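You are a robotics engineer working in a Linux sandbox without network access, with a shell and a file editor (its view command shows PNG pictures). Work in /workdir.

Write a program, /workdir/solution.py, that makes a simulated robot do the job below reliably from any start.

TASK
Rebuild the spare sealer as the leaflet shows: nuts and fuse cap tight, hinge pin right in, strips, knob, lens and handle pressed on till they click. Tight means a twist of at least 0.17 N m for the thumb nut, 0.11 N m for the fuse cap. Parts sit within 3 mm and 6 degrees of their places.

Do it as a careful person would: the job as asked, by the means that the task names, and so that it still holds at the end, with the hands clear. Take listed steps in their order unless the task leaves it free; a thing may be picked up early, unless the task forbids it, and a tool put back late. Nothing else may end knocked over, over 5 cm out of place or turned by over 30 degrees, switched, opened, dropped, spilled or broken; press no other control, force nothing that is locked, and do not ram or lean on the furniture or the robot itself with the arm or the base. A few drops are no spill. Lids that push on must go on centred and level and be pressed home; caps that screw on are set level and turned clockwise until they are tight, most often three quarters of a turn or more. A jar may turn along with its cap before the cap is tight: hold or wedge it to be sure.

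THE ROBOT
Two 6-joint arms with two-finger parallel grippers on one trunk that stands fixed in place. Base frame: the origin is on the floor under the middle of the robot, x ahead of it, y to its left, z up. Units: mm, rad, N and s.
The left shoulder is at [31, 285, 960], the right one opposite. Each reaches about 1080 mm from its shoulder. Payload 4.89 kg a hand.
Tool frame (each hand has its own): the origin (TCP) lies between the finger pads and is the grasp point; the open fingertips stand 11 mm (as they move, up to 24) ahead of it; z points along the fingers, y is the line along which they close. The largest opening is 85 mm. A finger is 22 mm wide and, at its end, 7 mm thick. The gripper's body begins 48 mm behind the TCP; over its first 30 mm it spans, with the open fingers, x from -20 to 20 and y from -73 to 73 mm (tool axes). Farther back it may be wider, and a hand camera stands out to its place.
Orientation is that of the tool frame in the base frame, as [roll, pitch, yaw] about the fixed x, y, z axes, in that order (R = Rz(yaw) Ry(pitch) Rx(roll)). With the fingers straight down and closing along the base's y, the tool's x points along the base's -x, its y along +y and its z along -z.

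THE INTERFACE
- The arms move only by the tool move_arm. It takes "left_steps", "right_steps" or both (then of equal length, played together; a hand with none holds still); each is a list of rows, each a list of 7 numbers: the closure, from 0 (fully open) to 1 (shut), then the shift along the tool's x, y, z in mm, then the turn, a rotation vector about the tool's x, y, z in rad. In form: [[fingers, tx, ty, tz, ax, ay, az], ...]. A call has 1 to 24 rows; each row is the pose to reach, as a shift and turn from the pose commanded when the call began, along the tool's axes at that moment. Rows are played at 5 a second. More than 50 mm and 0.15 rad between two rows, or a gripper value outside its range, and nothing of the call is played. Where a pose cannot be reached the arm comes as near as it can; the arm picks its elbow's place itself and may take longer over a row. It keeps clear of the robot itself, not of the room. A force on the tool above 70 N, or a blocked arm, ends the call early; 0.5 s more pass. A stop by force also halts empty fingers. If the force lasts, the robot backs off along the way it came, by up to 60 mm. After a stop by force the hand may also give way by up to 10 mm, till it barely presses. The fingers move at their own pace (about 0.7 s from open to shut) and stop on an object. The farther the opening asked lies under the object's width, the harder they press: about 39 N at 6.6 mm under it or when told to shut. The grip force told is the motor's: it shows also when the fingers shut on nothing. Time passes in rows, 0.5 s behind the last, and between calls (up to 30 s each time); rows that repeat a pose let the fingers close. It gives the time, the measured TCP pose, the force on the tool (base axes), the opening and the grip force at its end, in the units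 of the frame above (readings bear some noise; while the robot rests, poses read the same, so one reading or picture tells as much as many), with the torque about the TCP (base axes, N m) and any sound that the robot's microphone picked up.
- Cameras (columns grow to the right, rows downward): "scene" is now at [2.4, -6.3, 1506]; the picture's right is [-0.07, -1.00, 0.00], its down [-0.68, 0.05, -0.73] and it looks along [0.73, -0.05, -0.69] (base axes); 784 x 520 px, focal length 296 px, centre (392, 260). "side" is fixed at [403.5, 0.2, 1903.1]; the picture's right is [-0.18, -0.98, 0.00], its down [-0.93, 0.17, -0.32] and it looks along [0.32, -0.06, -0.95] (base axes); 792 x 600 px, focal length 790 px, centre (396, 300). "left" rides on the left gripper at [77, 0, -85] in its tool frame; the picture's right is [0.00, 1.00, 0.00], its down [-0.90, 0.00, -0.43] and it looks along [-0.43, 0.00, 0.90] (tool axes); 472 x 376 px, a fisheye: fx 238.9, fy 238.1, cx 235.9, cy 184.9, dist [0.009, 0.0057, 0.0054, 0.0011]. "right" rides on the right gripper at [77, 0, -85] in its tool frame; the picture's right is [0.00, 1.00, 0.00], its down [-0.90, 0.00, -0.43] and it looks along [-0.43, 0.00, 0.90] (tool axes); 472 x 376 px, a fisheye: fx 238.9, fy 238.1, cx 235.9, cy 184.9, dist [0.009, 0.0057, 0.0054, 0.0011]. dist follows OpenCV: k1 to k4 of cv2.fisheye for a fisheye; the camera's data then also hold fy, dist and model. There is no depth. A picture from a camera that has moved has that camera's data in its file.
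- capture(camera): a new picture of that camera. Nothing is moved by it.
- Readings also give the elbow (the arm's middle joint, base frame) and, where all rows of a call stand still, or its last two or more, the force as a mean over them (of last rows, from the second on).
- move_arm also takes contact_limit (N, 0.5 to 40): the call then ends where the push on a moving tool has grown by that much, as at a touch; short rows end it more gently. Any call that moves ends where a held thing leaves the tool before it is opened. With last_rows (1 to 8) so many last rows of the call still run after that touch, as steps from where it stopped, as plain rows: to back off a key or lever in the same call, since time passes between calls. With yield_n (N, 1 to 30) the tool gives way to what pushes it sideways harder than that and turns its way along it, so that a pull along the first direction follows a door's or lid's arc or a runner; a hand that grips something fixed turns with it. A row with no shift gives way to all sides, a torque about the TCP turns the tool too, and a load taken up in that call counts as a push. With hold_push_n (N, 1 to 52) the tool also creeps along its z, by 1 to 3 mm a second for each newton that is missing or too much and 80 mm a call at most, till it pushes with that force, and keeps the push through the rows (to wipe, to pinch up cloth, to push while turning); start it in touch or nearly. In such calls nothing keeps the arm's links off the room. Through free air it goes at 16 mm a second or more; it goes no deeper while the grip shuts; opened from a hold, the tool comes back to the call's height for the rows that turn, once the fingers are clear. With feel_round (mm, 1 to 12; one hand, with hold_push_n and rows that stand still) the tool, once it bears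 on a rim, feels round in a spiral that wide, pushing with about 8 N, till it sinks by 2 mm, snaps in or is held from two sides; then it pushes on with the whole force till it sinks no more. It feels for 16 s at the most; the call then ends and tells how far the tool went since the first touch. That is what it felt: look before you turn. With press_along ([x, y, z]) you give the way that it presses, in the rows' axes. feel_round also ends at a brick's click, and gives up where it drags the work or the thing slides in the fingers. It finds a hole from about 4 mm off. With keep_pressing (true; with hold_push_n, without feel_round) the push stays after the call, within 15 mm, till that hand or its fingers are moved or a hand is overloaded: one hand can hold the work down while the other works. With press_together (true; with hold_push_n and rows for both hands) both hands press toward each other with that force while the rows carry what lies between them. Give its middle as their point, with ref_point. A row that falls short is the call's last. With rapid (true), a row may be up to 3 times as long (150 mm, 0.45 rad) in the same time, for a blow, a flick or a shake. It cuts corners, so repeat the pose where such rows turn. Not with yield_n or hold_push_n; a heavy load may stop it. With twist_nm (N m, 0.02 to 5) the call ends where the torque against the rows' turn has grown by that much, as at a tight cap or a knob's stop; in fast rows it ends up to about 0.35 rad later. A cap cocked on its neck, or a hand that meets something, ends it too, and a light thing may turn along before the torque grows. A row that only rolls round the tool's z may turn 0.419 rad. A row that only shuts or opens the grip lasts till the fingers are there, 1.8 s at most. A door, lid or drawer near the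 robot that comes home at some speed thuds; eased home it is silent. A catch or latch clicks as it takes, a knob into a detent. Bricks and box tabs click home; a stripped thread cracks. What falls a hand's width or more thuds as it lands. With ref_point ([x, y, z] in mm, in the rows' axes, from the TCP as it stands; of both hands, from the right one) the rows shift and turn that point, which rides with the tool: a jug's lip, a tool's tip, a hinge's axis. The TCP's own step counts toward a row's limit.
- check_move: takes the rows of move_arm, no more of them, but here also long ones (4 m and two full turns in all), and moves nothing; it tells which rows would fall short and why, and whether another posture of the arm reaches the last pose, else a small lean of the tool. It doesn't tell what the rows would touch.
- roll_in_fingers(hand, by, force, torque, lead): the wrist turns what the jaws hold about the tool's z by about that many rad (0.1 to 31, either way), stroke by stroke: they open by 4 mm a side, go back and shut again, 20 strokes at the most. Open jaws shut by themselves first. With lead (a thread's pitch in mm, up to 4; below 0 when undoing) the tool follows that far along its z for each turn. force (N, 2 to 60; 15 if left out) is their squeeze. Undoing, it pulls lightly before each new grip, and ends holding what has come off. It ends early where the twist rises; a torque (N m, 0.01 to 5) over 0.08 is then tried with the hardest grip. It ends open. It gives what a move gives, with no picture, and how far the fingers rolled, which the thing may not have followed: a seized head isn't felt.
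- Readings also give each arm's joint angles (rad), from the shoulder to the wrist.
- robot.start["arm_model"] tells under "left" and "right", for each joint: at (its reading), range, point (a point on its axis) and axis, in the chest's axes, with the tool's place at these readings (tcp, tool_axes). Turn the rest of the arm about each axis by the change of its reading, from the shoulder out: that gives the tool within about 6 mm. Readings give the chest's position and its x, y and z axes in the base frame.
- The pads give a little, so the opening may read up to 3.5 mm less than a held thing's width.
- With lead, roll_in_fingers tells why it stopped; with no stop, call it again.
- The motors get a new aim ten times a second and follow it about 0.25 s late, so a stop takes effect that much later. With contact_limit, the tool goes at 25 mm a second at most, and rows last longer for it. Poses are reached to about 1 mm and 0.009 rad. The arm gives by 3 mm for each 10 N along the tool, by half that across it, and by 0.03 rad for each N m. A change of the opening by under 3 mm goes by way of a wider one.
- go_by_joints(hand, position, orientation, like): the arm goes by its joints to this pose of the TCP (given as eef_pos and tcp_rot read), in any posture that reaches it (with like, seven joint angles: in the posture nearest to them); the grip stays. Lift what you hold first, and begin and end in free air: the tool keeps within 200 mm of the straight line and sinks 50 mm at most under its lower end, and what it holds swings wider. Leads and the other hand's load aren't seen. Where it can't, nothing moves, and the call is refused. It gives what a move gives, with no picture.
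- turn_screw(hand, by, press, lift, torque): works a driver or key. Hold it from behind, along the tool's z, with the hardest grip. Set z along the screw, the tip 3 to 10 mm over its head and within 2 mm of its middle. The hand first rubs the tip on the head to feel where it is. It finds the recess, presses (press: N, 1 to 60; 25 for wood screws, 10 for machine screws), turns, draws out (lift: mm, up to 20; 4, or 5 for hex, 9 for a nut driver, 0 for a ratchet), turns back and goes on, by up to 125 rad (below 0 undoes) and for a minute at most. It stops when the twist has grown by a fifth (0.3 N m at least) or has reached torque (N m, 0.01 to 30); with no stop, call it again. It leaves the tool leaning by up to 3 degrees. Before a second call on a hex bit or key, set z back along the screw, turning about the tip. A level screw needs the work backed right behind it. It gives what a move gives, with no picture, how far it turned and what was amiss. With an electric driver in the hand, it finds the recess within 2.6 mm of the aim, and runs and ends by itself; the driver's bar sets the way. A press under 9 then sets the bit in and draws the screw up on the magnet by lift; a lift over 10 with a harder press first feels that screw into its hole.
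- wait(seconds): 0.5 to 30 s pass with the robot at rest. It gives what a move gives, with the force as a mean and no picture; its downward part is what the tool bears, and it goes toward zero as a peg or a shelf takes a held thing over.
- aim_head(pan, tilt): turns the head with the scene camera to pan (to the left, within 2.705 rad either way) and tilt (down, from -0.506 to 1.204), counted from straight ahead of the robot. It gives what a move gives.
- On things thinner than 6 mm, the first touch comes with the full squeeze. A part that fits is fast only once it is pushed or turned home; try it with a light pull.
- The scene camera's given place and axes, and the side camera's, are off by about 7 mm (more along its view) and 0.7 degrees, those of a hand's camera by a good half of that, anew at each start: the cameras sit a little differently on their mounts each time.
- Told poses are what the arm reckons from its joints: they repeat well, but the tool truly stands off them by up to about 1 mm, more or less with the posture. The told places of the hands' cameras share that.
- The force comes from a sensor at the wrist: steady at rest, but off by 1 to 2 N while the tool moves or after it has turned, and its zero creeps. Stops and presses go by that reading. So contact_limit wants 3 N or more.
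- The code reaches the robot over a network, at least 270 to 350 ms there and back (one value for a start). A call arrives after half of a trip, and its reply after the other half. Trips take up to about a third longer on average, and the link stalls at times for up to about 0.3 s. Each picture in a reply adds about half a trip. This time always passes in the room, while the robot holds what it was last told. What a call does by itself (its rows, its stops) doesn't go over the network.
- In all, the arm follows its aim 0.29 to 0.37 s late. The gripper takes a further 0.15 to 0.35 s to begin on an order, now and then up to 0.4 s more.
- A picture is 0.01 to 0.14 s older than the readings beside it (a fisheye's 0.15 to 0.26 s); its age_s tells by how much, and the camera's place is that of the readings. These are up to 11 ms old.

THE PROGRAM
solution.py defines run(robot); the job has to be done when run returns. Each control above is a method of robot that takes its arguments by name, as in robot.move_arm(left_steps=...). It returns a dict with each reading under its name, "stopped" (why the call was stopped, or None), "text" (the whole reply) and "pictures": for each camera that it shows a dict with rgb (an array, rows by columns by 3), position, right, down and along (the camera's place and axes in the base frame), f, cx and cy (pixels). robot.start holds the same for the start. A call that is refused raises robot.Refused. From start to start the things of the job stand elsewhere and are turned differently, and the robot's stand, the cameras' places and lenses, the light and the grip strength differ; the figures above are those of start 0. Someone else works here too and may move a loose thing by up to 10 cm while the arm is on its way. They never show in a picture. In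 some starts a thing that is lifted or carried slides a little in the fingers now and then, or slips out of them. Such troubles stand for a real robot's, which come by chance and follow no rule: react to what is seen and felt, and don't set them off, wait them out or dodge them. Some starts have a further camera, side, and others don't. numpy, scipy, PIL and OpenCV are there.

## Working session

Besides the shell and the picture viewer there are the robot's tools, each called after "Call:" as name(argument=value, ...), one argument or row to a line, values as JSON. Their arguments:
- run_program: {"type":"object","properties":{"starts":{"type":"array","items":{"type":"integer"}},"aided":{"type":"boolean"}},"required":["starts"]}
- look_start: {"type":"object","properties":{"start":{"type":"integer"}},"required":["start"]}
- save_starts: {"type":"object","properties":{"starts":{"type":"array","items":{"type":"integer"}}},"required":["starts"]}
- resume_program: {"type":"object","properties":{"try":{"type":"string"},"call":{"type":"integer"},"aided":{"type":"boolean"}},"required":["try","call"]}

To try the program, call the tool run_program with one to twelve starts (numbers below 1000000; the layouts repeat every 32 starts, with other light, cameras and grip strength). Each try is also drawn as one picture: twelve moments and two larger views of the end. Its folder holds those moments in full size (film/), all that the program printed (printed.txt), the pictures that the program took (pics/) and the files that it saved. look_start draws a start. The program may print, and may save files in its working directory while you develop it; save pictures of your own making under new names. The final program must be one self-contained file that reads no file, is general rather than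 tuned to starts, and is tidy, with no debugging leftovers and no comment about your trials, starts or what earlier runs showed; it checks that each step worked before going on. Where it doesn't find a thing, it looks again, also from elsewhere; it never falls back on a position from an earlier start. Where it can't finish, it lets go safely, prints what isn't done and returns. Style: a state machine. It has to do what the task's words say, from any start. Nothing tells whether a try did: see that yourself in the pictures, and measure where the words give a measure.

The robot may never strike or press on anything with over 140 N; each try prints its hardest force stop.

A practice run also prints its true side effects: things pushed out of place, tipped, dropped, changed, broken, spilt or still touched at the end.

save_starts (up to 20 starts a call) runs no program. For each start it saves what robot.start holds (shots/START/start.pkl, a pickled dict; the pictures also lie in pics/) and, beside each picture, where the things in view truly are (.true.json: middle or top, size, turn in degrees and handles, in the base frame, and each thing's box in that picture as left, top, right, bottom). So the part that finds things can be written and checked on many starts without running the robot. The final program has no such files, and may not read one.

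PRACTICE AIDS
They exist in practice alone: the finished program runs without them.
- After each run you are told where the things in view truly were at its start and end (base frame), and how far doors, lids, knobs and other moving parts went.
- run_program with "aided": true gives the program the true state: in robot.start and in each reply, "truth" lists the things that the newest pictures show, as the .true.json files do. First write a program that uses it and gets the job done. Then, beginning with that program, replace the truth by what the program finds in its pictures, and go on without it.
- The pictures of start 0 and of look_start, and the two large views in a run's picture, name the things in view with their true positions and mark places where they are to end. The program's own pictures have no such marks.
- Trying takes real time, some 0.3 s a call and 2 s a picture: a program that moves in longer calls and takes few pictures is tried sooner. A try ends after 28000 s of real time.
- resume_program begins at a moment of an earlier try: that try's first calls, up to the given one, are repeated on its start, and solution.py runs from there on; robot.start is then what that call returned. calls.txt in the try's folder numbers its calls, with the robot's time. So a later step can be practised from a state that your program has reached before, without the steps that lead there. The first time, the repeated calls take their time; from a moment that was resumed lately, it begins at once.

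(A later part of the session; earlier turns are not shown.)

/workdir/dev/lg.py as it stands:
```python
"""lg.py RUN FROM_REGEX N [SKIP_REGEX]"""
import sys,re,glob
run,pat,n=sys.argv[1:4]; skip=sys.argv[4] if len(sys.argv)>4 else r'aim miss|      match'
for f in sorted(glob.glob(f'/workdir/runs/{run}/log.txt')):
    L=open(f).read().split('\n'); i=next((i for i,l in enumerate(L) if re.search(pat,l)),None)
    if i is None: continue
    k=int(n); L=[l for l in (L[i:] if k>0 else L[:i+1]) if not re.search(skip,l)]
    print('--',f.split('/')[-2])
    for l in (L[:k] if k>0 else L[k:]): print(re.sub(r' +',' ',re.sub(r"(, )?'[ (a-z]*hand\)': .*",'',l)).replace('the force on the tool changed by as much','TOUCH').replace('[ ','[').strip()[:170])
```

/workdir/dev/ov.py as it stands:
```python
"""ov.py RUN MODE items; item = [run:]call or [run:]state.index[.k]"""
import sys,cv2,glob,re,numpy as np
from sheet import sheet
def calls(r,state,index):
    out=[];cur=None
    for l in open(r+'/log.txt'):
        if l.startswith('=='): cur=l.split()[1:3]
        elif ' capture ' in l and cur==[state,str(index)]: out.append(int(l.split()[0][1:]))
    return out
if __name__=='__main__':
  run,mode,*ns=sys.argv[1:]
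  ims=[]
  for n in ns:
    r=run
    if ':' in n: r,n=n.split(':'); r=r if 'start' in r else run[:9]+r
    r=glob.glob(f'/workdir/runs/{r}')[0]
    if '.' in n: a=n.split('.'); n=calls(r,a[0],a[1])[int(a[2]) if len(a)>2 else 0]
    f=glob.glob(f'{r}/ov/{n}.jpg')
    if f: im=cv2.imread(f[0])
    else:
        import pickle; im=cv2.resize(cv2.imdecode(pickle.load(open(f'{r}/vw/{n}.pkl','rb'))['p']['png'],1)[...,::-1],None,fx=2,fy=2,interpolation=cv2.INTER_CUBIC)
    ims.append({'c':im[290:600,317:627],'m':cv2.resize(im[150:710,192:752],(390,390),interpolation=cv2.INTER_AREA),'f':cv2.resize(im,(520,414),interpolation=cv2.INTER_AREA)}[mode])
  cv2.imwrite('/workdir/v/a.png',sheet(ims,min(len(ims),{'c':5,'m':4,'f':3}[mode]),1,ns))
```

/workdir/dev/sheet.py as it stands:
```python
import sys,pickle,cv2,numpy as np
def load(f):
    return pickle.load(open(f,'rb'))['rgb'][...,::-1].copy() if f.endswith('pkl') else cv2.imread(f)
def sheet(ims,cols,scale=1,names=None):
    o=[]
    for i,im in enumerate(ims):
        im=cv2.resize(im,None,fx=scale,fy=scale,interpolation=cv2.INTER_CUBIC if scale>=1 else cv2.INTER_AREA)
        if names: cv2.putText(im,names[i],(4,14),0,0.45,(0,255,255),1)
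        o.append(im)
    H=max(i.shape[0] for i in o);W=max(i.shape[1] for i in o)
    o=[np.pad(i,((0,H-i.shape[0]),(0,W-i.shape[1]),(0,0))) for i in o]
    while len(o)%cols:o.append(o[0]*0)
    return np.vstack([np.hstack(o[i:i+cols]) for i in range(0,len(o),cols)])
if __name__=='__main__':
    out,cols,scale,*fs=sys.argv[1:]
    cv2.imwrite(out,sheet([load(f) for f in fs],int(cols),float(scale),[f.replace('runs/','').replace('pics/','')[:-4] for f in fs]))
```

```bash
cd /workdir; for r in runs/014*; do echo $r $(stat -c %y $r/vw/$(ls $r/vw | sort -n | head -1) | cut -c12-19) $(stat -c %y $r/log.txt | cut -c12-19) $(ls $r/vw | wc -l) pics; done; nproc; python3 dev/lg.py 014_start31 'fell short' -12; python3 dev/lg.py 014_start21 'row 1 steps' -32 | cut -c1-130
```

```text
runs/014_start21 00:47:25 01:20:16 145 pics
runs/014_start26 00:46:34 01:38:25 237 pics
runs/014_start3 00:47:25 01:19:06 162 pics
runs/014_start31 00:46:34 01:14:26 143 pics
runs/014_start5 00:46:32 01:19:15 172 pics
runs/014_start8 00:46:30 01:27:43 205 pics
2
-- 014_start31
#518 t1171 r1 > [-37.5 -0.6 99.7] F -0.4 -0.7 0.2 M 0.07 -0.06 0.0 g 35.1 0.0
TIGHT True
#519 t1172 r2 > [-37.7 -0.6 124.4] F -0.5 -0.4 -0.4 M 0.04 -0.08 0.02 g 35.1 0.0
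== check 13 fuse cap t1172.5 call519 cpu66
#520 t1174 r1 > [-37.8 -0.6 124.3] F -0.6 -0.6 -0.1 M 0.06 -0.08 0.02 g 70.4 0.1
#521 capture right [[-38.6, 0.2, 78.6, 118, 0]]
CHECK 1 [0.29 0.41] 0.62 1.0
== plan 14 timer knob t1174.3 call521 cpu66
PLAN r0 hold [-1.32 0. 27.03] pitch -7 part [-125.97 -342.39 0. 0. 0. -0.07]
== pick 14 timer knob t1174.3 call521 cpu67
#522 t1180 r15 > [-138.1 -340. 67.3] F 4.2 5.3 6.5 M -0.79 0.63 -0.12 g 60.3 0.1
timer knob: the right hand was held up: the arm fell short
-- 014_start21
SEAT [0.08 -0.07 0.19] 0.0
#275 t652 r1 conta8 > [31.1 -104.8 116.4] F -0.4 -0.2 -0.2 M 0.03 -0.05 0.0 g 24.5 22.3
OVER [-0.43 -0.63 19.51 0.01 -0.01 -0.02]
#276 t653 r13 conta4 > [31.1 -104.7 112.9] F 0.3 -0.3 0.8 M 0.04 0.04 0.01 g 24.5 21.8 row 4: TOUCH
OVER [-0.34 -0.58 16.01 0.01 -0.01 -0.02]
#277 t660 r2 hold_8 feel_3 > [30. -101.8 100.7] F 0.7 0.0 0.4 M -0.09 -0.01 -0.02 g 23.1 21.4 row 2: it sank and bears again, or i
OVER [1.61 1.73 3.81 -0.19 0. 0.2 ]
OVER [1.61 1.73 3.81 -0.19 0. 0.2 ]
#278 t662 r1 > [30. -101.9 100.7] F 0.4 0.5 0.1 M -0.08 0.05 -0.01 g 29.2 0.0
#279 t664 r2 > [30.2 -102.2 137.4] F 0.1 0.4 -0.2 M -0.04 0.0 0.0 g 29.2 0.0
== screw 5 thumb nut t663.5 call279 cpu46
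#280 t667 r11 > [29.9 -105. 130. ] F -0.3 -1.0 -3.0 M 0.14 -0.03 0.01 g 50.3 0.0
#281 capture right [[29.1, 136.4, 76.1, 177, 0], [29.2, -103.6, 82.1, -53, 0]]
SEAT [0.09 0.14 0.06] 0.07
#282 t669 r1 > [30. -104.9 130.2] F -0.6 -1.4 -3.4 M 0.21 -0.07 0.01 g 32.5 0.1
#283 t672 r7 conta6 > [30. -105. 95.4] F 0.3 -0.1 -0.2 M 0.01 0.06 0.01 g 32.5 0.0
#284 t673 r1 > [30.1 -103.9 95.9] F 1.0 3.3 0.2 M -0.05 0.04 -0.02 g 24.8 11.4
#285 t678 r19 > [28.1 -105.8 94.8] F -5.4 2.8 12.4 M -0.78 0.29 0.03 g 22.8 7.0
#286 t680 r1 > [28.5 -104.5 94.8] F -7.3 5.6 13.4 M -0.79 0.35 0.0 g 22.8 7.4
#287 t681 r1 > [28.9 -103.9 94.7] F -5.9 7.1 12.5 M -0.86 0.36 0.0 g 22.8 7.2
#288 t683 r1 > [28.9 -103.8 94.7] F 2.4 5.6 12.5 M -0.83 0.27 -0.03 g 32.5 0.1
#289 t687 r14 > [31.7 -104.9 96. ] F 0.3 0.1 -0.1 M -0.02 0.03 0.0 g 32.5 0.0
#290 t689 r1 > [31.6 -103.8 96.3] F 0.4 3.0 -0.3 M 0.06 0.03 -0.04 g 23.6 6.5
#291 t694 r19 > [28.9 -105. 95.1] F -5.5 5.8 12.6 M -0.73 0.37 0.01 g 22.8 6.0
#292 t695 r1 > [28.8 -104.2 94.9] F -7.1 7.6 12.9 M -0.78 0.34 0.0 g 22.8 6.0
#293 t696 r1 > [29. -103.8 94.9] F -6.0 8.9 12.3 M -0.74 0.3 -0.01 g 22.8 5.6
#294 t698 r1 > [29. -103.7 94.9] F 2.5 5.4 12.6 M -0.8 0.27 -0.03 g 31.6 0.1
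#295 t702 r14 > [32. -105. 96.1] F 0.2 0.1 -0.2 M 0.01 0.04 -0.01 g 31.6 0.2
#296 t704 r1 > [32.3 -104. 96.4] F 1.1 3.0 -0.2 M 0.03 0.05 -0.04 g 23.6 5.7
STOP stopped in row 10 (right hand): the held thing left the tool; the commanded pose is now the measured one
#297 t706 r19 > [29.1 -104.5 95.7] F 2.4 4.9 2.8 M -0.13 0.11 0.01 g 23.1 5.1 row 10: the held thing left the tool; the comman
thumb nut: row 1 steps farther than a row can; nothing moved
```

```bash
cd /workdir; python3 dev/lg.py 014_start31 '== screw 5' 16 | cut -c1-110;  python3 dev/lg.py 014_start8 'TIGHT' -22 | cut -c1-110; python3 dev/lg.py 014_start8 'TIGHT True' -24 | cut -c1-110; r=runs/014_start26; for n in 300 500 700 800 900 960; do f=$(ls $r/vw | sort -n | awk -F. -v n=$n '$1>=n{print $1;exit}'); echo $f $(stat -c %y $r/vw/$f.pkl | cut -c12-19) $(grep -m1 "#$((f-1)) t" $r/log.txt | awk '{print $2}'); done
```

```text
-- 014_start31
== screw 5 thumb nut t632.9 call269 cpu47
#270 t636 r11 > [30. -105.1 130.3] F -1.7 -2.6 -2.4 M 0.43 -0.19 0.0 g 50.0 0.1
#271 capture right [[29.5, -104.7, 82.6, -144, 0], [29.3, 135.3, 76.6, 32, 0]]
SEAT [-0.38 0.01 0.23] 0.03
#272 t638 r1 > [30.1 -105.1 130.3] F -1.8 -2.3 -2.4 M 0.37 -0.2 0.0 g 32.1 0.1
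#273 t641 r7 conta6 > [30.1 -105.2 96.2] F 0.0 0.2 -0.4 M -0.05 -0.02 0.01 g 32.1 0.1
#274 t642 r1 > [30.1 -105. 96.5] F 0.0 1.3 -0.1 M -0.05 0.02 0.0 g 24.8 14.9
#275 t647 r19 > [29.3 -104.2 95.4] F 7.8 11.4 9.3 M -1.35 0.83 0.04 g 24.8 14.7
#276 t648 r1 > [29.4 -104.3 95.3] F 8.4 12.9 10.2 M -1.62 0.88 0.03 g 24.8 14.6
#277 t649 r1 > [29.6 -104.5 95.3] F 8.3 12.5 10.0 M -1.58 0.88 0.03 g 24.8 14.4
#278 t651 r1 > [29.7 -105.6 95.4] F 7.2 10.5 10.1 M -1.61 0.86 0.01 g 32.1 0.1
#279 t655 r14 > [29.7 -105.1 95.7] F -0.5 0.3 -0.2 M -0.04 -0.08 -0.01 g 32.1 0.0
#280 t656 r1 > [29.7 -104.9 95.5] F -0.9 0.4 -0.7 M -0.06 -0.16 0.01 g 24.4 14.7
#281 t661 r19 > [29.4 -104.4 94.7] F 4.6 11.6 9.4 M -1.47 0.86 0.01 g 24.4 14.2
#282 t662 r1 > [29.5 -104.5 94.7] F 4.5 12.4 9.8 M -1.6 0.93 0.03 g 24.4 14.8
#283 t664 r1 > [29.5 -104.6 94.6] F 8.0 13.0 9.4 M -1.58 0.86 0.04 g 24.4 14.5
-- 014_start8
#275 t564 r6 > [27.8 135.9 94.6] F -5.2 1.7 1.0 M 0.25 -0.04 0.06 g 23.1 10.7
#276 t565 r1 > [28. 136.7 94.5] F -3.6 3.5 1.4 M 0.26 -0.09 0.09 g 23.1 10.2
#277 t567 r1 > [28.2 137.3 94.6] F -3.2 3.1 1.4 M 0.26 -0.21 0.09 g 23.1 10.1
#278 t569 r1 > [28.2 137.4 94.6] F -1.7 -1.6 1.3 M 0.18 -0.2 0.04 g 31.7 0.1
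#279 t571 r6 > [31.2 131.3 95.2] F -0.2 0.2 0.3 M -0.04 0.0 0.0 g 31.7 0.1
#280 t572 r1 > [30.5 131.4 95.5] F -4.2 -0.1 0.2 M -0.02 -0.06 0.0 g 24.9 18.3
#281 t575 r6 > [28.7 135.9 95.2] F -4.1 3.4 1.2 M 0.21 -0.14 0.08 g 23.1 12.4
#282 t576 r1 > [28.7 136.4 95.1] F -4.5 2.9 1.3 M 0.2 -0.09 0.19 g 23.1 12.3
#283 t578 r1 > [29.7 136.3 95.1] F -3.9 0.8 1.0 M 0.28 -0.35 0.17 g 24.0 14.0
#284 t580 r1 > [29.6 134.2 95.1] F -2.1 -1.7 1.3 M 0.19 -0.27 0.05 g 32.3 0.1
#285 t582 r6 > [31.2 131.2 95.1] F -0.2 0.8 -0.1 M -0.13 -0.02 0.0 g 32.3 0.0
#286 t584 r1 > [30.1 131.3 95.4] F -3.0 0.1 0.5 M -0.01 0.1 0.01 g 24.9 27.8
#287 t585 r1 > [30. 131.2 95.4] F -4.2 -0.7 0.6 M -0.01 0.01 0.17 g 24.9 28.2
#288 t586 r1 > [29.8 131.5 95.4] F -4.5 -1.5 0.1 M -0.09 0.09 0.15 g 24.9 28.0
#289 t587 r1 > [29.8 131.5 95.4] F -4.1 -0.2 0.3 M -0.04 0.02 0.12 g 24.9 27.7
#290 t589 r1 > [29.6 131.6 95.3] F -8.0 -1.0 -0.2 M -0.07 -0.01 0.0 g 24.9 27.7
#291 t590 r1 > [29.6 132.2 95.3] F -3.8 -2.2 0.3 M -0.04 0.12 0.05 g 24.4 27.9
#292 t591 r1 > [29.6 132.5 95.4] F -6.6 0.0 0.2 M -0.03 0.06 0.08 g 24.4 27.6
#293 t592 r1 > [29.4 132.7 95.3] F -2.6 0.4 0.7 M -0.02 0.12 0.02 g 24.0 27.9
#294 t594 r1 > [30.9 132.2 95.5] F -0.7 -0.1 0.7 M -0.01 -0.07 -0.01 g 31.9 0.1
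#295 t596 r2 > [31.1 132. 95.6] F -0.4 0.1 -0.9 M 0.0 -0.04 -0.02 g 31.9 0.1
TIGHT False
-- 014_start8
#379 t719 r1 > [30. 133. 95.7] F -0.5 0.5 -0.1 M -0.11 -0.03 0.25 g 24.9 28.1
#380 t720 r1 > [30. 133.1 95.8] F 0.1 0.5 -0.2 M -0.05 -0.02 0.23 g 24.9 27.7
#381 t722 r1 > [29.9 133.1 95.8] F -1.1 0.6 0.0 M -0.09 -0.1 0.19 g 24.9 27.9
#382 t723 r1 > [29.8 133.1 95.7] F 0.0 0.7 0.0 M -0.06 -0.05 0.18 g 24.9 27.7
#383 t724 r1 > [29.7 133. 95.7] F -0.1 0.0 0.8 M -0.01 -0.03 0.17 g 24.9 28.1
#384 t725 r1 > [29.6 133.1 95.7] F -1.2 0.2 0.5 M -0.08 -0.13 0.13 g 24.9 27.4
#385 t726 r1 > [29.5 133.2 95.7] F -0.6 0.1 -0.3 M 0.02 -0.02 0.11 g 24.9 27.4
#386 t728 r1 > [29.4 133.2 95.8] F -0.8 0.5 0.5 M -0.09 -0.02 0.09 g 24.4 28.4
#387 t729 r1 > [29.3 133.2 95.8] F -1.1 -0.3 0.2 M 0.0 -0.07 0.07 g 24.4 28.2
#388 t730 r1 > [29.2 133.2 95.8] F -1.3 -0.5 0.7 M 0.01 -0.11 0.02 g 24.0 27.2
#389 t732 r1 > [29.2 133.2 95.8] F -0.3 -0.3 -0.1 M 0.03 -0.02 0.03 g 31.9 0.0
#390 t733 r3 > [30. 133. 95.3] F -0.7 0.6 0.1 M -0.08 -0.08 -0.01 g 31.9 0.0
TIGHT False
#391 t735 r1 > [30.4 132.9 95.5] F 0.7 1.0 -0.6 M -0.09 -0.09 -0.01 g 24.4 15.9
#392 t737 r6 > [27.8 136. 94.2] F -3.2 1.8 1.4 M 0.12 -0.13 0.24 g 24.4 15.1
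#393 t738 r1 > [28.5 136.4 93.7] F -0.6 2.0 1.4 M 0.16 -0.17 0.15 g 24.9 16.0
#394 t739 r1 > [28.6 136.8 93.9] F -0.1 1.2 1.3 M 0.35 -0.22 0.06 g 23.1 12.9
#395 t741 r1 > [28.6 136.9 94. ] F -1.3 -1.7 1.4 M 0.19 -0.16 0.05 g 31.7 0.1
#396 t744 r6 > [30.5 132.8 95.3] F -0.3 0.7 -0.2 M -0.09 -0.02 0.02 g 31.7 0.1
#397 t745 r1 > [30.4 132.8 95.6] F -0.6 0.3 0.4 M 0.01 -0.06 0.03 g 24.4 27.9
#398 t746 r1 > [30.3 132.8 95.6] F -0.6 0.5 0.1 M -0.08 0.0 0.3 g 24.9 27.5
#399 t748 r1 > [30.3 132.8 95.6] F -0.6 0.5 -0.1 M -0.07 -0.06 0.0 g 31.7 0.0
#400 t749 r1 > [30.3 132.7 95.7] F -0.7 0.5 -0.4 M -0.07 -0.06 0.0 g 31.7 0.0
TIGHT True
317 01:03:04 t735
524 01:11:09 t1205
701 01:25:45 t1907
800 01:32:12 t2238
901 01:35:30 t2423
961 01:37:50 t2537
```

```bash
cd /workdir; python3 dev/lg.py 014_start3 '== plan 6' 14 | cut -c1-140; grep -h -A1 '== plan 6' runs/01[24]*/log.txt | grep PLAN | tr -s ' ' | cut -c1-75; grep -h -B3 'glass cloth cover: the right hand was held up: st' runs/014_start[35]/log.txt | grep '#' | tr -s ' '| cut -c1-120;  python3 dev/lg.py 014_start3 '== insert 12' 32 | grep '#' | cut -c1-150; python3 dev/ov.py 014_start3 f pick.6.0 pick.6.1 insert.12.1
```

```text
-- 014_start3
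== plan 6 glass cloth cover t614.7 call287 cpu36
PLAN r4 hold [-33.15 0. 28.76] pitch -15 part [-44.44 227.6 0. 0. 0. 166.18]
== pick 6 glass cloth cover t614.7 call287 cpu36
#288 t620 r15 > [-74.3 234.2 77.8] F 2.7 -5.4 -2.3 M 0.84 0.34 0.23 g 60.5 0.0
#289 capture right [[-41.9, 229.0, 9.0, -14, 0]]
#290 t622 r1 > [-74.1 234.2 78.6] F 2.6 -5.6 -2.3 M 0.87 0.34 0.23 g 34.5 0.0
#291 t626 r12 conta5 > [-74.3 234.1 28.4] F -0.3 0.1 0.5 M -0.01 -0.02 -0.01 g 34.5 0.1
#292 t627 r1 > [-74.3 234.2 28.8] F -0.5 0.2 0.8 M 0.05 0.02 0.0 g 22.1 36.8
== insert 6 glass cloth cover t627.3 call292 cpu36
STOP stopped in row 6 (right hand): the held thing left the tool; the commanded pose is now the measured one
#293 t629 r24 > [-72. 235.1 79.4] F -0.4 0.7 -0.1 M -0.08 -0.07 -0.04 g 0.0 27.8 row 6: the held thing left the tool; the command
glass cloth cover: the right hand was held up: stopped in row 6 (right hand): the held thing left the tool; the commanded pose is now the me
== recover 6 glass cloth cover t629.2 call293 cpu36
#294 t630 r1 > [-72.5 235.2 79.3] F -0.1 0.2 0.0 M -0.01 -0.02 -0.04 g 0.0 27.3
PLAN right 3.2 last True play 12 hold [-23.15 0. 28.76] pitch -15 part [-26
PLAN right 4.1 last True play 12 hold [ 4.77 0. 29.63] pitch -23 part [ 24.
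PLAN left 2.0 last True play 12 hold [ 0. 0. 27.17] pitch 0 part [-19.94 27
PLAN left 2.9 last True play 12 hold [ 3.15 0. 28.76] pitch 15 part [-47.38
PLAN left 5.3 last True play 12 hold [-45.23 0. 29.63] pitch -23 part [ 48.
PLAN right 3.5 last True play 12 hold [-33.15 0. 28.76] pitch -15 part [-44
PLAN left 4.7 last True play 12 hold [23.15 0. 28.76] pitch 15 part [-11.18
PLAN right 2.0 last True play 12 hold [ 0. 0. 27.17] pitch 0 part [-47.97 2
PLAN l3 hold [-3.15 0. 28.76] pitch -15 part [-68.11 264.46 0. 0. 0. 172.34
PLAN l3 hold [-3.15 0. 28.76] pitch -15 part [-36.41 269.62 0. 0. 0. -5.55]
PLAN l3 hold [-3.15 0. 28.76] pitch -15 part [-36.54 269.42 0. 0. 0. 174.36
PLAN r4 hold [-33.15 0. 28.76] pitch -15 part [-44.44 227.6 0. 0. 0. 166.18
PLAN r3 hold [-41.33 0. 27.09] pitch -7 part [-48.15 221.37 -0.01 0.26 -0.3
PLAN r3 hold [-41.33 0. 27.09] pitch -7 part [-50.96 215.4 -0.31 0.18 -0.9 
PLAN r3 hold [-41.33 0. 27.09] pitch -7 part [-52.35 216.39 -0.11 0.18 -0.9
PLAN l3 hold [-3.15 0. 28.76] pitch -15 part [-48.51 261.62 0. 0. 0. -0.5 ]
PLAN l1>r3 hold [-4.66 0. 28.25] pitch -23 part [121.44 285.23 0. 0. 0. 165
PLAN r3 hold [-11.33 0. 27.09] pitch -7 part [ 5. 280. 0. 0. 0. 22.5]
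PLAN r3 hold [-11.33 0. 27.09] pitch -7 part [ 4.31 282.1 0. 0. 0. 22.88]
PLAN r3 hold [-4.66 0. 28.25] pitch -23 part [ 16.79 255.62 0. 0. 0. 170.04
PLAN r3 hold [-4.66 0. 28.25] pitch -23 part [ 16.9 255.34 0. 0. 0. 170.11]
PLAN r6 hold [-76.84 0. 28.84] pitch -30 part [ 74.42 282.5 0. 0. 0. 169.78
 #293 t629 r24 > [-72. 235.1 79.4] F -0.4 0.7 -0.1 M -0.08 -0.07 -0.04 g 0.0 27.8 row 6: the held thing left the tool; t
 #319 t694 r1 > [-87.8 227.6 27.3] F 0.4 0.3 0.0 M -0.07 0.05 -0.02 g 22.1 36.8 
 #320 t696 r23 > [-85.9 228.7 81.1] F 0.4 0.0 -0.2 M 0.01 0.05 0.0 g 0.0 27.1 row 6: the held thing left the tool; the c
 #346 t762 r1 > [-90.2 220. 27.1] F -0.4 0.5 1.9 M -0.21 -0.02 -0.05 g 22.1 36.8 
 #347 t764 r23 > [-88.1 222. 84.1] F 0.6 0.3 -0.2 M -0.03 0.06 0.01 g 0.0 26.8 row 6: the held thing left the tool; the 
 #373 t828 r1 > [-92.2 221.3 26.9] F -0.1 0.0 0.6 M -0.03 -0.03 -0.01 g 22.1 36.5 
 #374 t830 r22 > [-90.3 222.7 80.7] F 0.9 0.9 -0.9 M -0.14 0.07 -0.04 g 0.0 27.8 row 6: the held thing left the tool; th
 #396 t872 r19 > [ 3.4 204.9 115.3] F 0.2 -1.3 -0.4 M 0.15 0.05 0.03 g 0.0 34.2 row 9: the held thing left the tool; the
#528 t1190 r17 > [-38.5 -68.7 93. ] F -1.3 1.8 1.2 M -0.31 -0.2 -0.06 g 18.9 36.1
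#529 capture right []
#530 t1192 r2 conta8 > [-38.4 -68.9 89.1] F -0.2 -0.2 0.1 M 0.01 -0.01 0.0 g 18.9 37.1
#531 capture right []
#532 t1193 r1 conta8 > [-38.6 -68.8 87. ] F 0.1 -0.1 0.1 M -0.02 0.01 0.01 g 18.9 36.9
#533 t1195 r9 conta4 > [-37.3 -67.7 81.7] F 1.6 0.9 -1.1 M 0.08 -0.06 -0.06 g 18.9 37.3 row 5: TOUCH
#534 t1213 r2 hold_8 feel_3 > [-36.7 -67.8 76.4] F 3.8 0.1 5.0 M 0.03 -0.17 -0.04 g 18.9 37.2 {' first touch': [0.6, -0.1, 0.0]}
#535 t1214 r1 > [-36.6 -67.7 76.5] F -0.8 0.2 5.3 M -0.06 -0.03 -0.02 g 18.9 36.7
#536 t1216 r4 conta10 > [-36.6 -67.6 76.6] F 0.8 0.1 1.0 M 0.08 0.01 -0.01 g 18.9 36.7 row 4: TOUCH
#537 t1219 r7 conta30 > [-36.7 -67.7 76.4] F -6.8 0.2 23.5 M -0.05 0.0 -0.02 g 18.9 35.9
#538 t1220 r1 > [-36.7 -67.7 76.4] F -6.9 -0.2 23.4 M 0.01 -0.01 -0.04 g 18.9 37.3
#539 t1222 r5 conta30 > [-36.8 -67.7 81.2] F -0.2 0.5 -0.7 M -0.01 -0.06 -0.05 g 18.9 36.9
#540 t1224 r5 > [-37.7 -67.5 94.1] F -0.3 0.2 -0.1 M -0.04 -0.05 -0.01 g 18.9 37.0
#541 capture right []
#542 t1226 r2 conta8 > [-37.8 -67.4 89.8] F -0.2 0.0 0.2 M -0.01 0.0 -0.03 g 18.9 36.7
#543 capture right []
```

View /workdir/v/a.png

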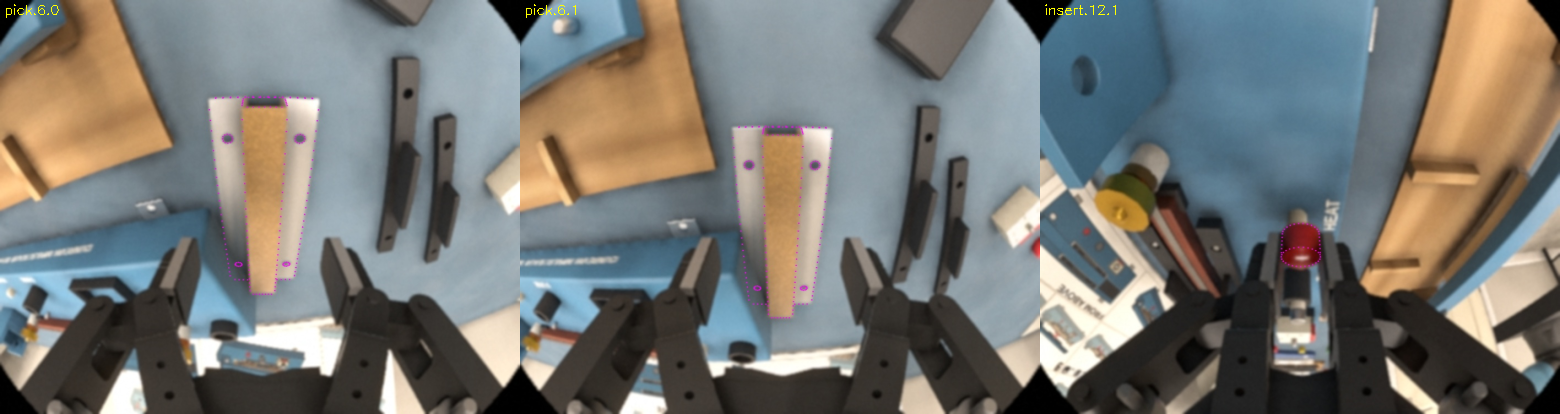

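```bash
cd /workdir; python3 dev/lg.py 014_start8 '== plan 16' 44 'aim miss|SEAT' | cut -c1-130; python3 dev/lg.py 014_start26 '== drag 15' 11 | cut -c1-130; python3 dev/lg.py 014_start3 '== insert 8' 34 | grep -E 'heard|CHECK|capture|conta10' | cut -c1-150 | tail -8; python3 dev/ov.py 014_start8 m pick.16.0 insert.16.0 insert.16.1 insert.16.2 26:insert.16.0 26:insert.16.1 3:insert.16.0 31:insert.2.0
```

```text
-- 014_start8
== plan 16 hinge pin t1643.7 call806 cpu85
PLAN r1 hold [16.77 0. 60.62] pitch 82 part [-265.98 -317.13 4.95 -49.49 75.25 53.18]
== pick 16 hinge pin t1643.7 call806 cpu86
#807 t1652 r21 > [-242. -262.7 65.7] F -2.6 -2.8 1.9 M 0.33 -0.38 0.03 g 60.5 0.1
#808 capture right [[-253.8, -287.4, 5.7, 164, 55]]
match 0.43 seen 1.00 [1.21 -0.13 0. ] [-0. 0. 1.38]
#809 t1654 r1 > [-243.2 -262.3 65.5] F -1.9 -2.6 2.5 M 0.32 -0.29 0.04 g 28.4 0.0
#810 t1657 r10 conta5 > [-242.2 -261.7 25.9] F 0.0 0.1 0.3 M -0.02 -0.02 0.02 g 28.4 0.0
#811 t1659 r1 > [-242.3 -261.7 26. ] F -0.3 0.6 0.5 M -0.1 -0.07 0.02 g 16.1 27.6
== insert 16 hinge pin t1658.7 call811 cpu86
#812 t1664 r23 > [-63. -160.1 106.4] F 0.5 1.7 -1.6 M -0.2 0.05 -0.03 g 15.6 27.8
#813 capture right [[-33.7, -159.5, 88.7, -90, 54]]
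match 0.49 seen 0.67 [-0.5 -0.01 -0.45] [-0. -0.05 -0.01]
match 0.49 seen 0.68 [0.43 0.02 5.24] [-0.01 -2.3 -0.02]
match 0.66 seen 0.66 [-0.59 -0.05 -0.53] [0. 5.07 -0.03]
HELD [2.93 -0.05 14.5 ] [0.01 14.07 0.06]
#814 t1666 r2 conta8 > [-63.2 -160.5 106.1] F 1.2 0.3 -0.1 M -0.04 0.15 -0.01 g 15.6 27.7
#815 capture right [[-29.7, -159.5, 95.7, -108, 55]]
match 0.71 seen 0.66 [0.22 0.1 0.57] [0. -0.21 0.02]
match 0.82 seen 0.67 [-0.19 0.04 4.54] [0.03 -3.96 -0.02]
match 0.91 seen 0.68 [-2.26 -0.12 5.99] [0.07 -10.29 0.01]
match 0.92 seen 0.68 [0.37 -0.09 6.63] [0.02 -2.62 -0.03]
HELD [-3.41 -0.11 -10.33] [0.01 -11.62 0.03]
#816 t1668 r2 conta8 > [-58.9 -159.7 107.6] F -1.0 0.0 -0.3 M 0.01 -0.13 -0.02 g 15.6 27.5
OVER [-0.51 0.5 51.71 0.02 0.02 -0. ]
#817 t1670 r22 conta4 > [-52.3 -159.9 108.2] F -1.1 -0.1 0.1 M 0.0 -0.01 0.01 g 15.6 28.2 row 6: TOUCH
OVER [0.09 0.29 45.11 0.02 0.02 -0. ]
#818 t1688 r2 hold_8 feel_3 > [-48.5 -160.5 106.7] F -9.1 0.4 -0.8 M 0.03 0.04 0.06 g 15.6 27.6 {' first touch': [3.7, -0.6, -1.7]
#819 t1689 r1 > [-48.6 -160.6 107.5] F -0.4 0.2 -0.3 M -0.03 -0.05 -0.01 g 15.6 28.4
OVER [-0.66 -0.19 41.42 0.11 0.06 -0.39]
OVER [-0.66 -0.19 41.42 0.11 0.06 -0.39]
#820 t1691 r17 conta4 > [-47.2 -160.6 108.2] F 0.1 -0.1 -0.4 M 0.02 0.02 0.0 g 15.6 28.0 row 3: TOUCH
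OVER [0.04 -0.19 40.02 0.11 0.06 -0.39]
#821 t1703 r2 hold_8 feel_3 > [-10.5 -161.3 115.4] F -0.5 -0.4 0.5 M 0.04 -0.01 0.01 g 15.6 27.8 row 2: it sank and bears again, o
OVER [7.9 -1.11 3.13 0.12 -0.54 0.2 ]
OVER [7.9 -1.11 3.13 0.12 -0.54 0.2 ]
#822 t1704 r1 > [-10.6 -161.3 115.3] F -0.2 -0.7 -0.2 M 0.08 -0.02 0.02 g 20.5 0.0
#823 t1706 r2 > [-10.7 -161.2 141.5] F 0.4 -0.2 -0.1 M 0.03 0.05 0.0 g 20.5 0.0
== press 16 hinge pin t1706.0 call823 cpu87
STOP stopped in row 5 (right hand): the force on the tool passed its limit at 70 N (the readings are from after the stop); the com
#824 t1708 r5 > [-32.2 -161. 134.6] F -0.6 0.4 5.3 M -0.05 -0.11 -0.01 g 0.0 17.4 row 5: the force on the tool passed its limit at
hinge pin: the right hand was held up: stopped in row 5 (right hand): the force on the tool passed its limit at 70 N (the readings
== recover 16 hinge pin t1708.4 call824 cpu87
#825 t1710 r1 > [-32.3 -161.1 135. ] F -0.1 -0.4 2.3 M 0.06 -0.02 0.0 g 6.8 0.0 {'stops so far': '1, the hardest at 70 N'}
-- 014_start26
== drag 15 spare sealer arm t1272.7 call556 cpu76
#557 t1281 r24 > [-539. -731.1 385.7] F 1.0 -2.6 -4.9 M 0.29 0.17 -0.09 g 69.9 0.1
#558 t1283 r3 > [-543.1 -741. 389.6] F 0.6 -2.4 -4.9 M 0.26 0.13 -0.08 g 69.9 0.0
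#559 t1290 l24 > [-104.8 -30.3 128.5] F 0.3 0.6 -0.3 M -0.13 0.01 -0.01 g 60.1 0.1
#560 t1292 l3 > [-91.7 -55.2 119.4] F 0.7 0.7 0.1 M -0.15 0.07 0.01 g 60.1 0.1
#561 capture left [[-84.6, -58.9, 26.5, -88, 0]]
#562 t1295 l1 > [-91.9 -56.2 118.6] F 0.6 0.9 -0.1 M -0.17 0.04 0.0 g 0.0 25.0
#563 t1298 l10 conta5 > [-91.7 -56. 73.8] F -0.3 -0.6 -0.2 M 0.09 -0.02 0.0 g 0.0 24.9
#564 t1300 l9 conta3 > [-91.6 -55.6 66.4] F 0.3 0.2 0.8 M -0.01 0.05 0.02 g 0.0 24.9 row 7: TOUCH
#565 t1302 l1 > [-91.6 -55.6 66.4] F 0.4 0.4 2.7 M -0.01 0.1 0.01 g 0.0 24.7
#566 t1304 l24 conta8 > [-94.6 -41.1 66.4] F -0.5 2.0 2.4 M 0.03 -0.03 -0.03 g 0.0 21.9 row 6: TOUCH
#411 capture left [[9.3, 16.0, 77.1, -90, 0], [51.3, 15.1, 65.1, -90, 0]]
#413 t909 l8 conta4 > [9.1 18.8 93.1] F 1.4 -3.4 -0.6 M 0.0 -0.01 0.0 g 4.8 33.9 row 8: TOUCH {'heard': 'snap'}
#414 t911 l4 conta10 > [9.1 18.8 93.1] F -0.9 -3.7 8.0 M -0.1 0.06 -0.02 g 4.8 34.6
#419 capture left [[9.3, 15.0, 65.1, -90, 0], [51.3, 15.1, 65.1, -90, 0]]
#421 capture left [[9.3, 15.0, 65.1, -90, 0], [51.3, 15.1, 65.1, -90, 0]]
#423 capture left [[9.3, 15.0, 65.1, -90, 0], [51.3, 15.1, 65.1, -90, 0]]
#425 capture left [[9.3, 15.0, 65.1, -90, 0], [51.3, 15.1, 65.1, -90, 0]]
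CHECK 4 [1.44 3.6 ] 0.61 3.53
```

View /workdir/v/a.png

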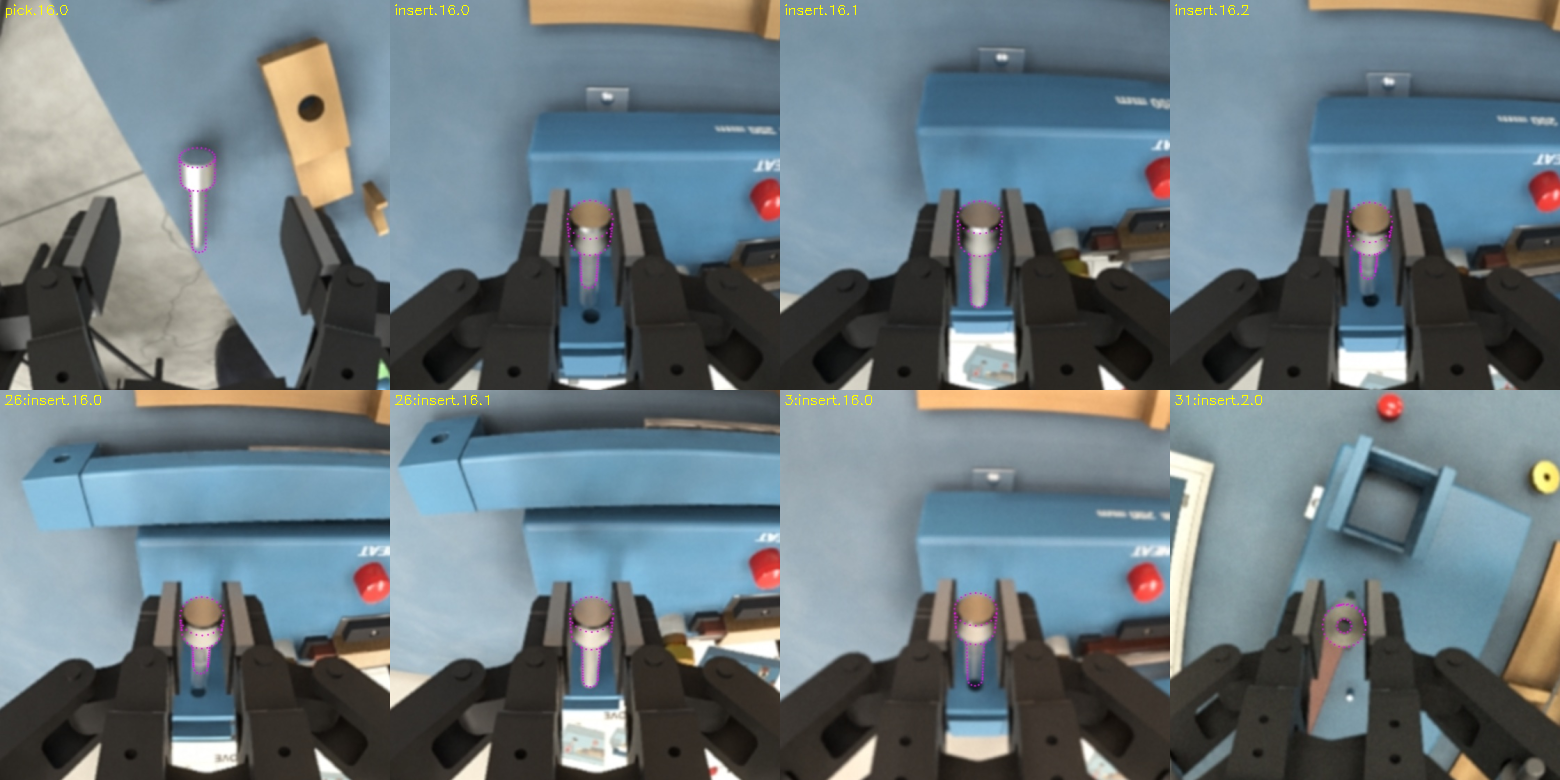

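```bash
cd /workdir; ls; wc -l dev/p*.py; cat dev/build.py; cat dev/rep.py
```

```text
dev
pics
runs
shots
solution.py
start0
v
   212 dev/p1_shapes.py
   266 dev/p2_model.py
   319 dev/p3_vision.py
   449 dev/p4_plan.py
   168 dev/p5_hand.py
   172 dev/p6_bench.py
   554 dev/p7_job.py
  2140 total
import glob,sys
def source(): return '\n\n'.join(open(f).read().rstrip('\n')+'\n' for f in sorted(glob.glob('/workdir/dev/p[0-9]_*.py')))
if __name__=='__main__':
    s=source()
    for f in sys.argv[1:]:
        s=s+'\n\n'+open(f).read() if f.endswith('.py') else s.replace('SAB=None',f'SAB=dict({f})') if '=' in f else s.replace('RESUME=None',f"RESUME='/workdir/runs/{f}.pkl'")
    open('/workdir/solution.py','w').write(s); compile(s,'solution.py','exec'); print(len(s.split('\n')),'lines')
def rep(f,*pairs):
    f='/workdir/dev/'+f; s=open(f).read()
    for a,b in zip(pairs[::2],pairs[1::2]):
        if isinstance(a,tuple):
            assert s.count(a[0])==1,(s.count(a[0]),a[0]); i=s.index(a[0]); j=s.index(a[1],i+1) if a[1] else len(s); s=s[:i]+b+s[j:]
        else:
            assert s.count(a)==1,(s.count(a),a); s=s.replace(a,b)
    open(f,'w').write(s)
```

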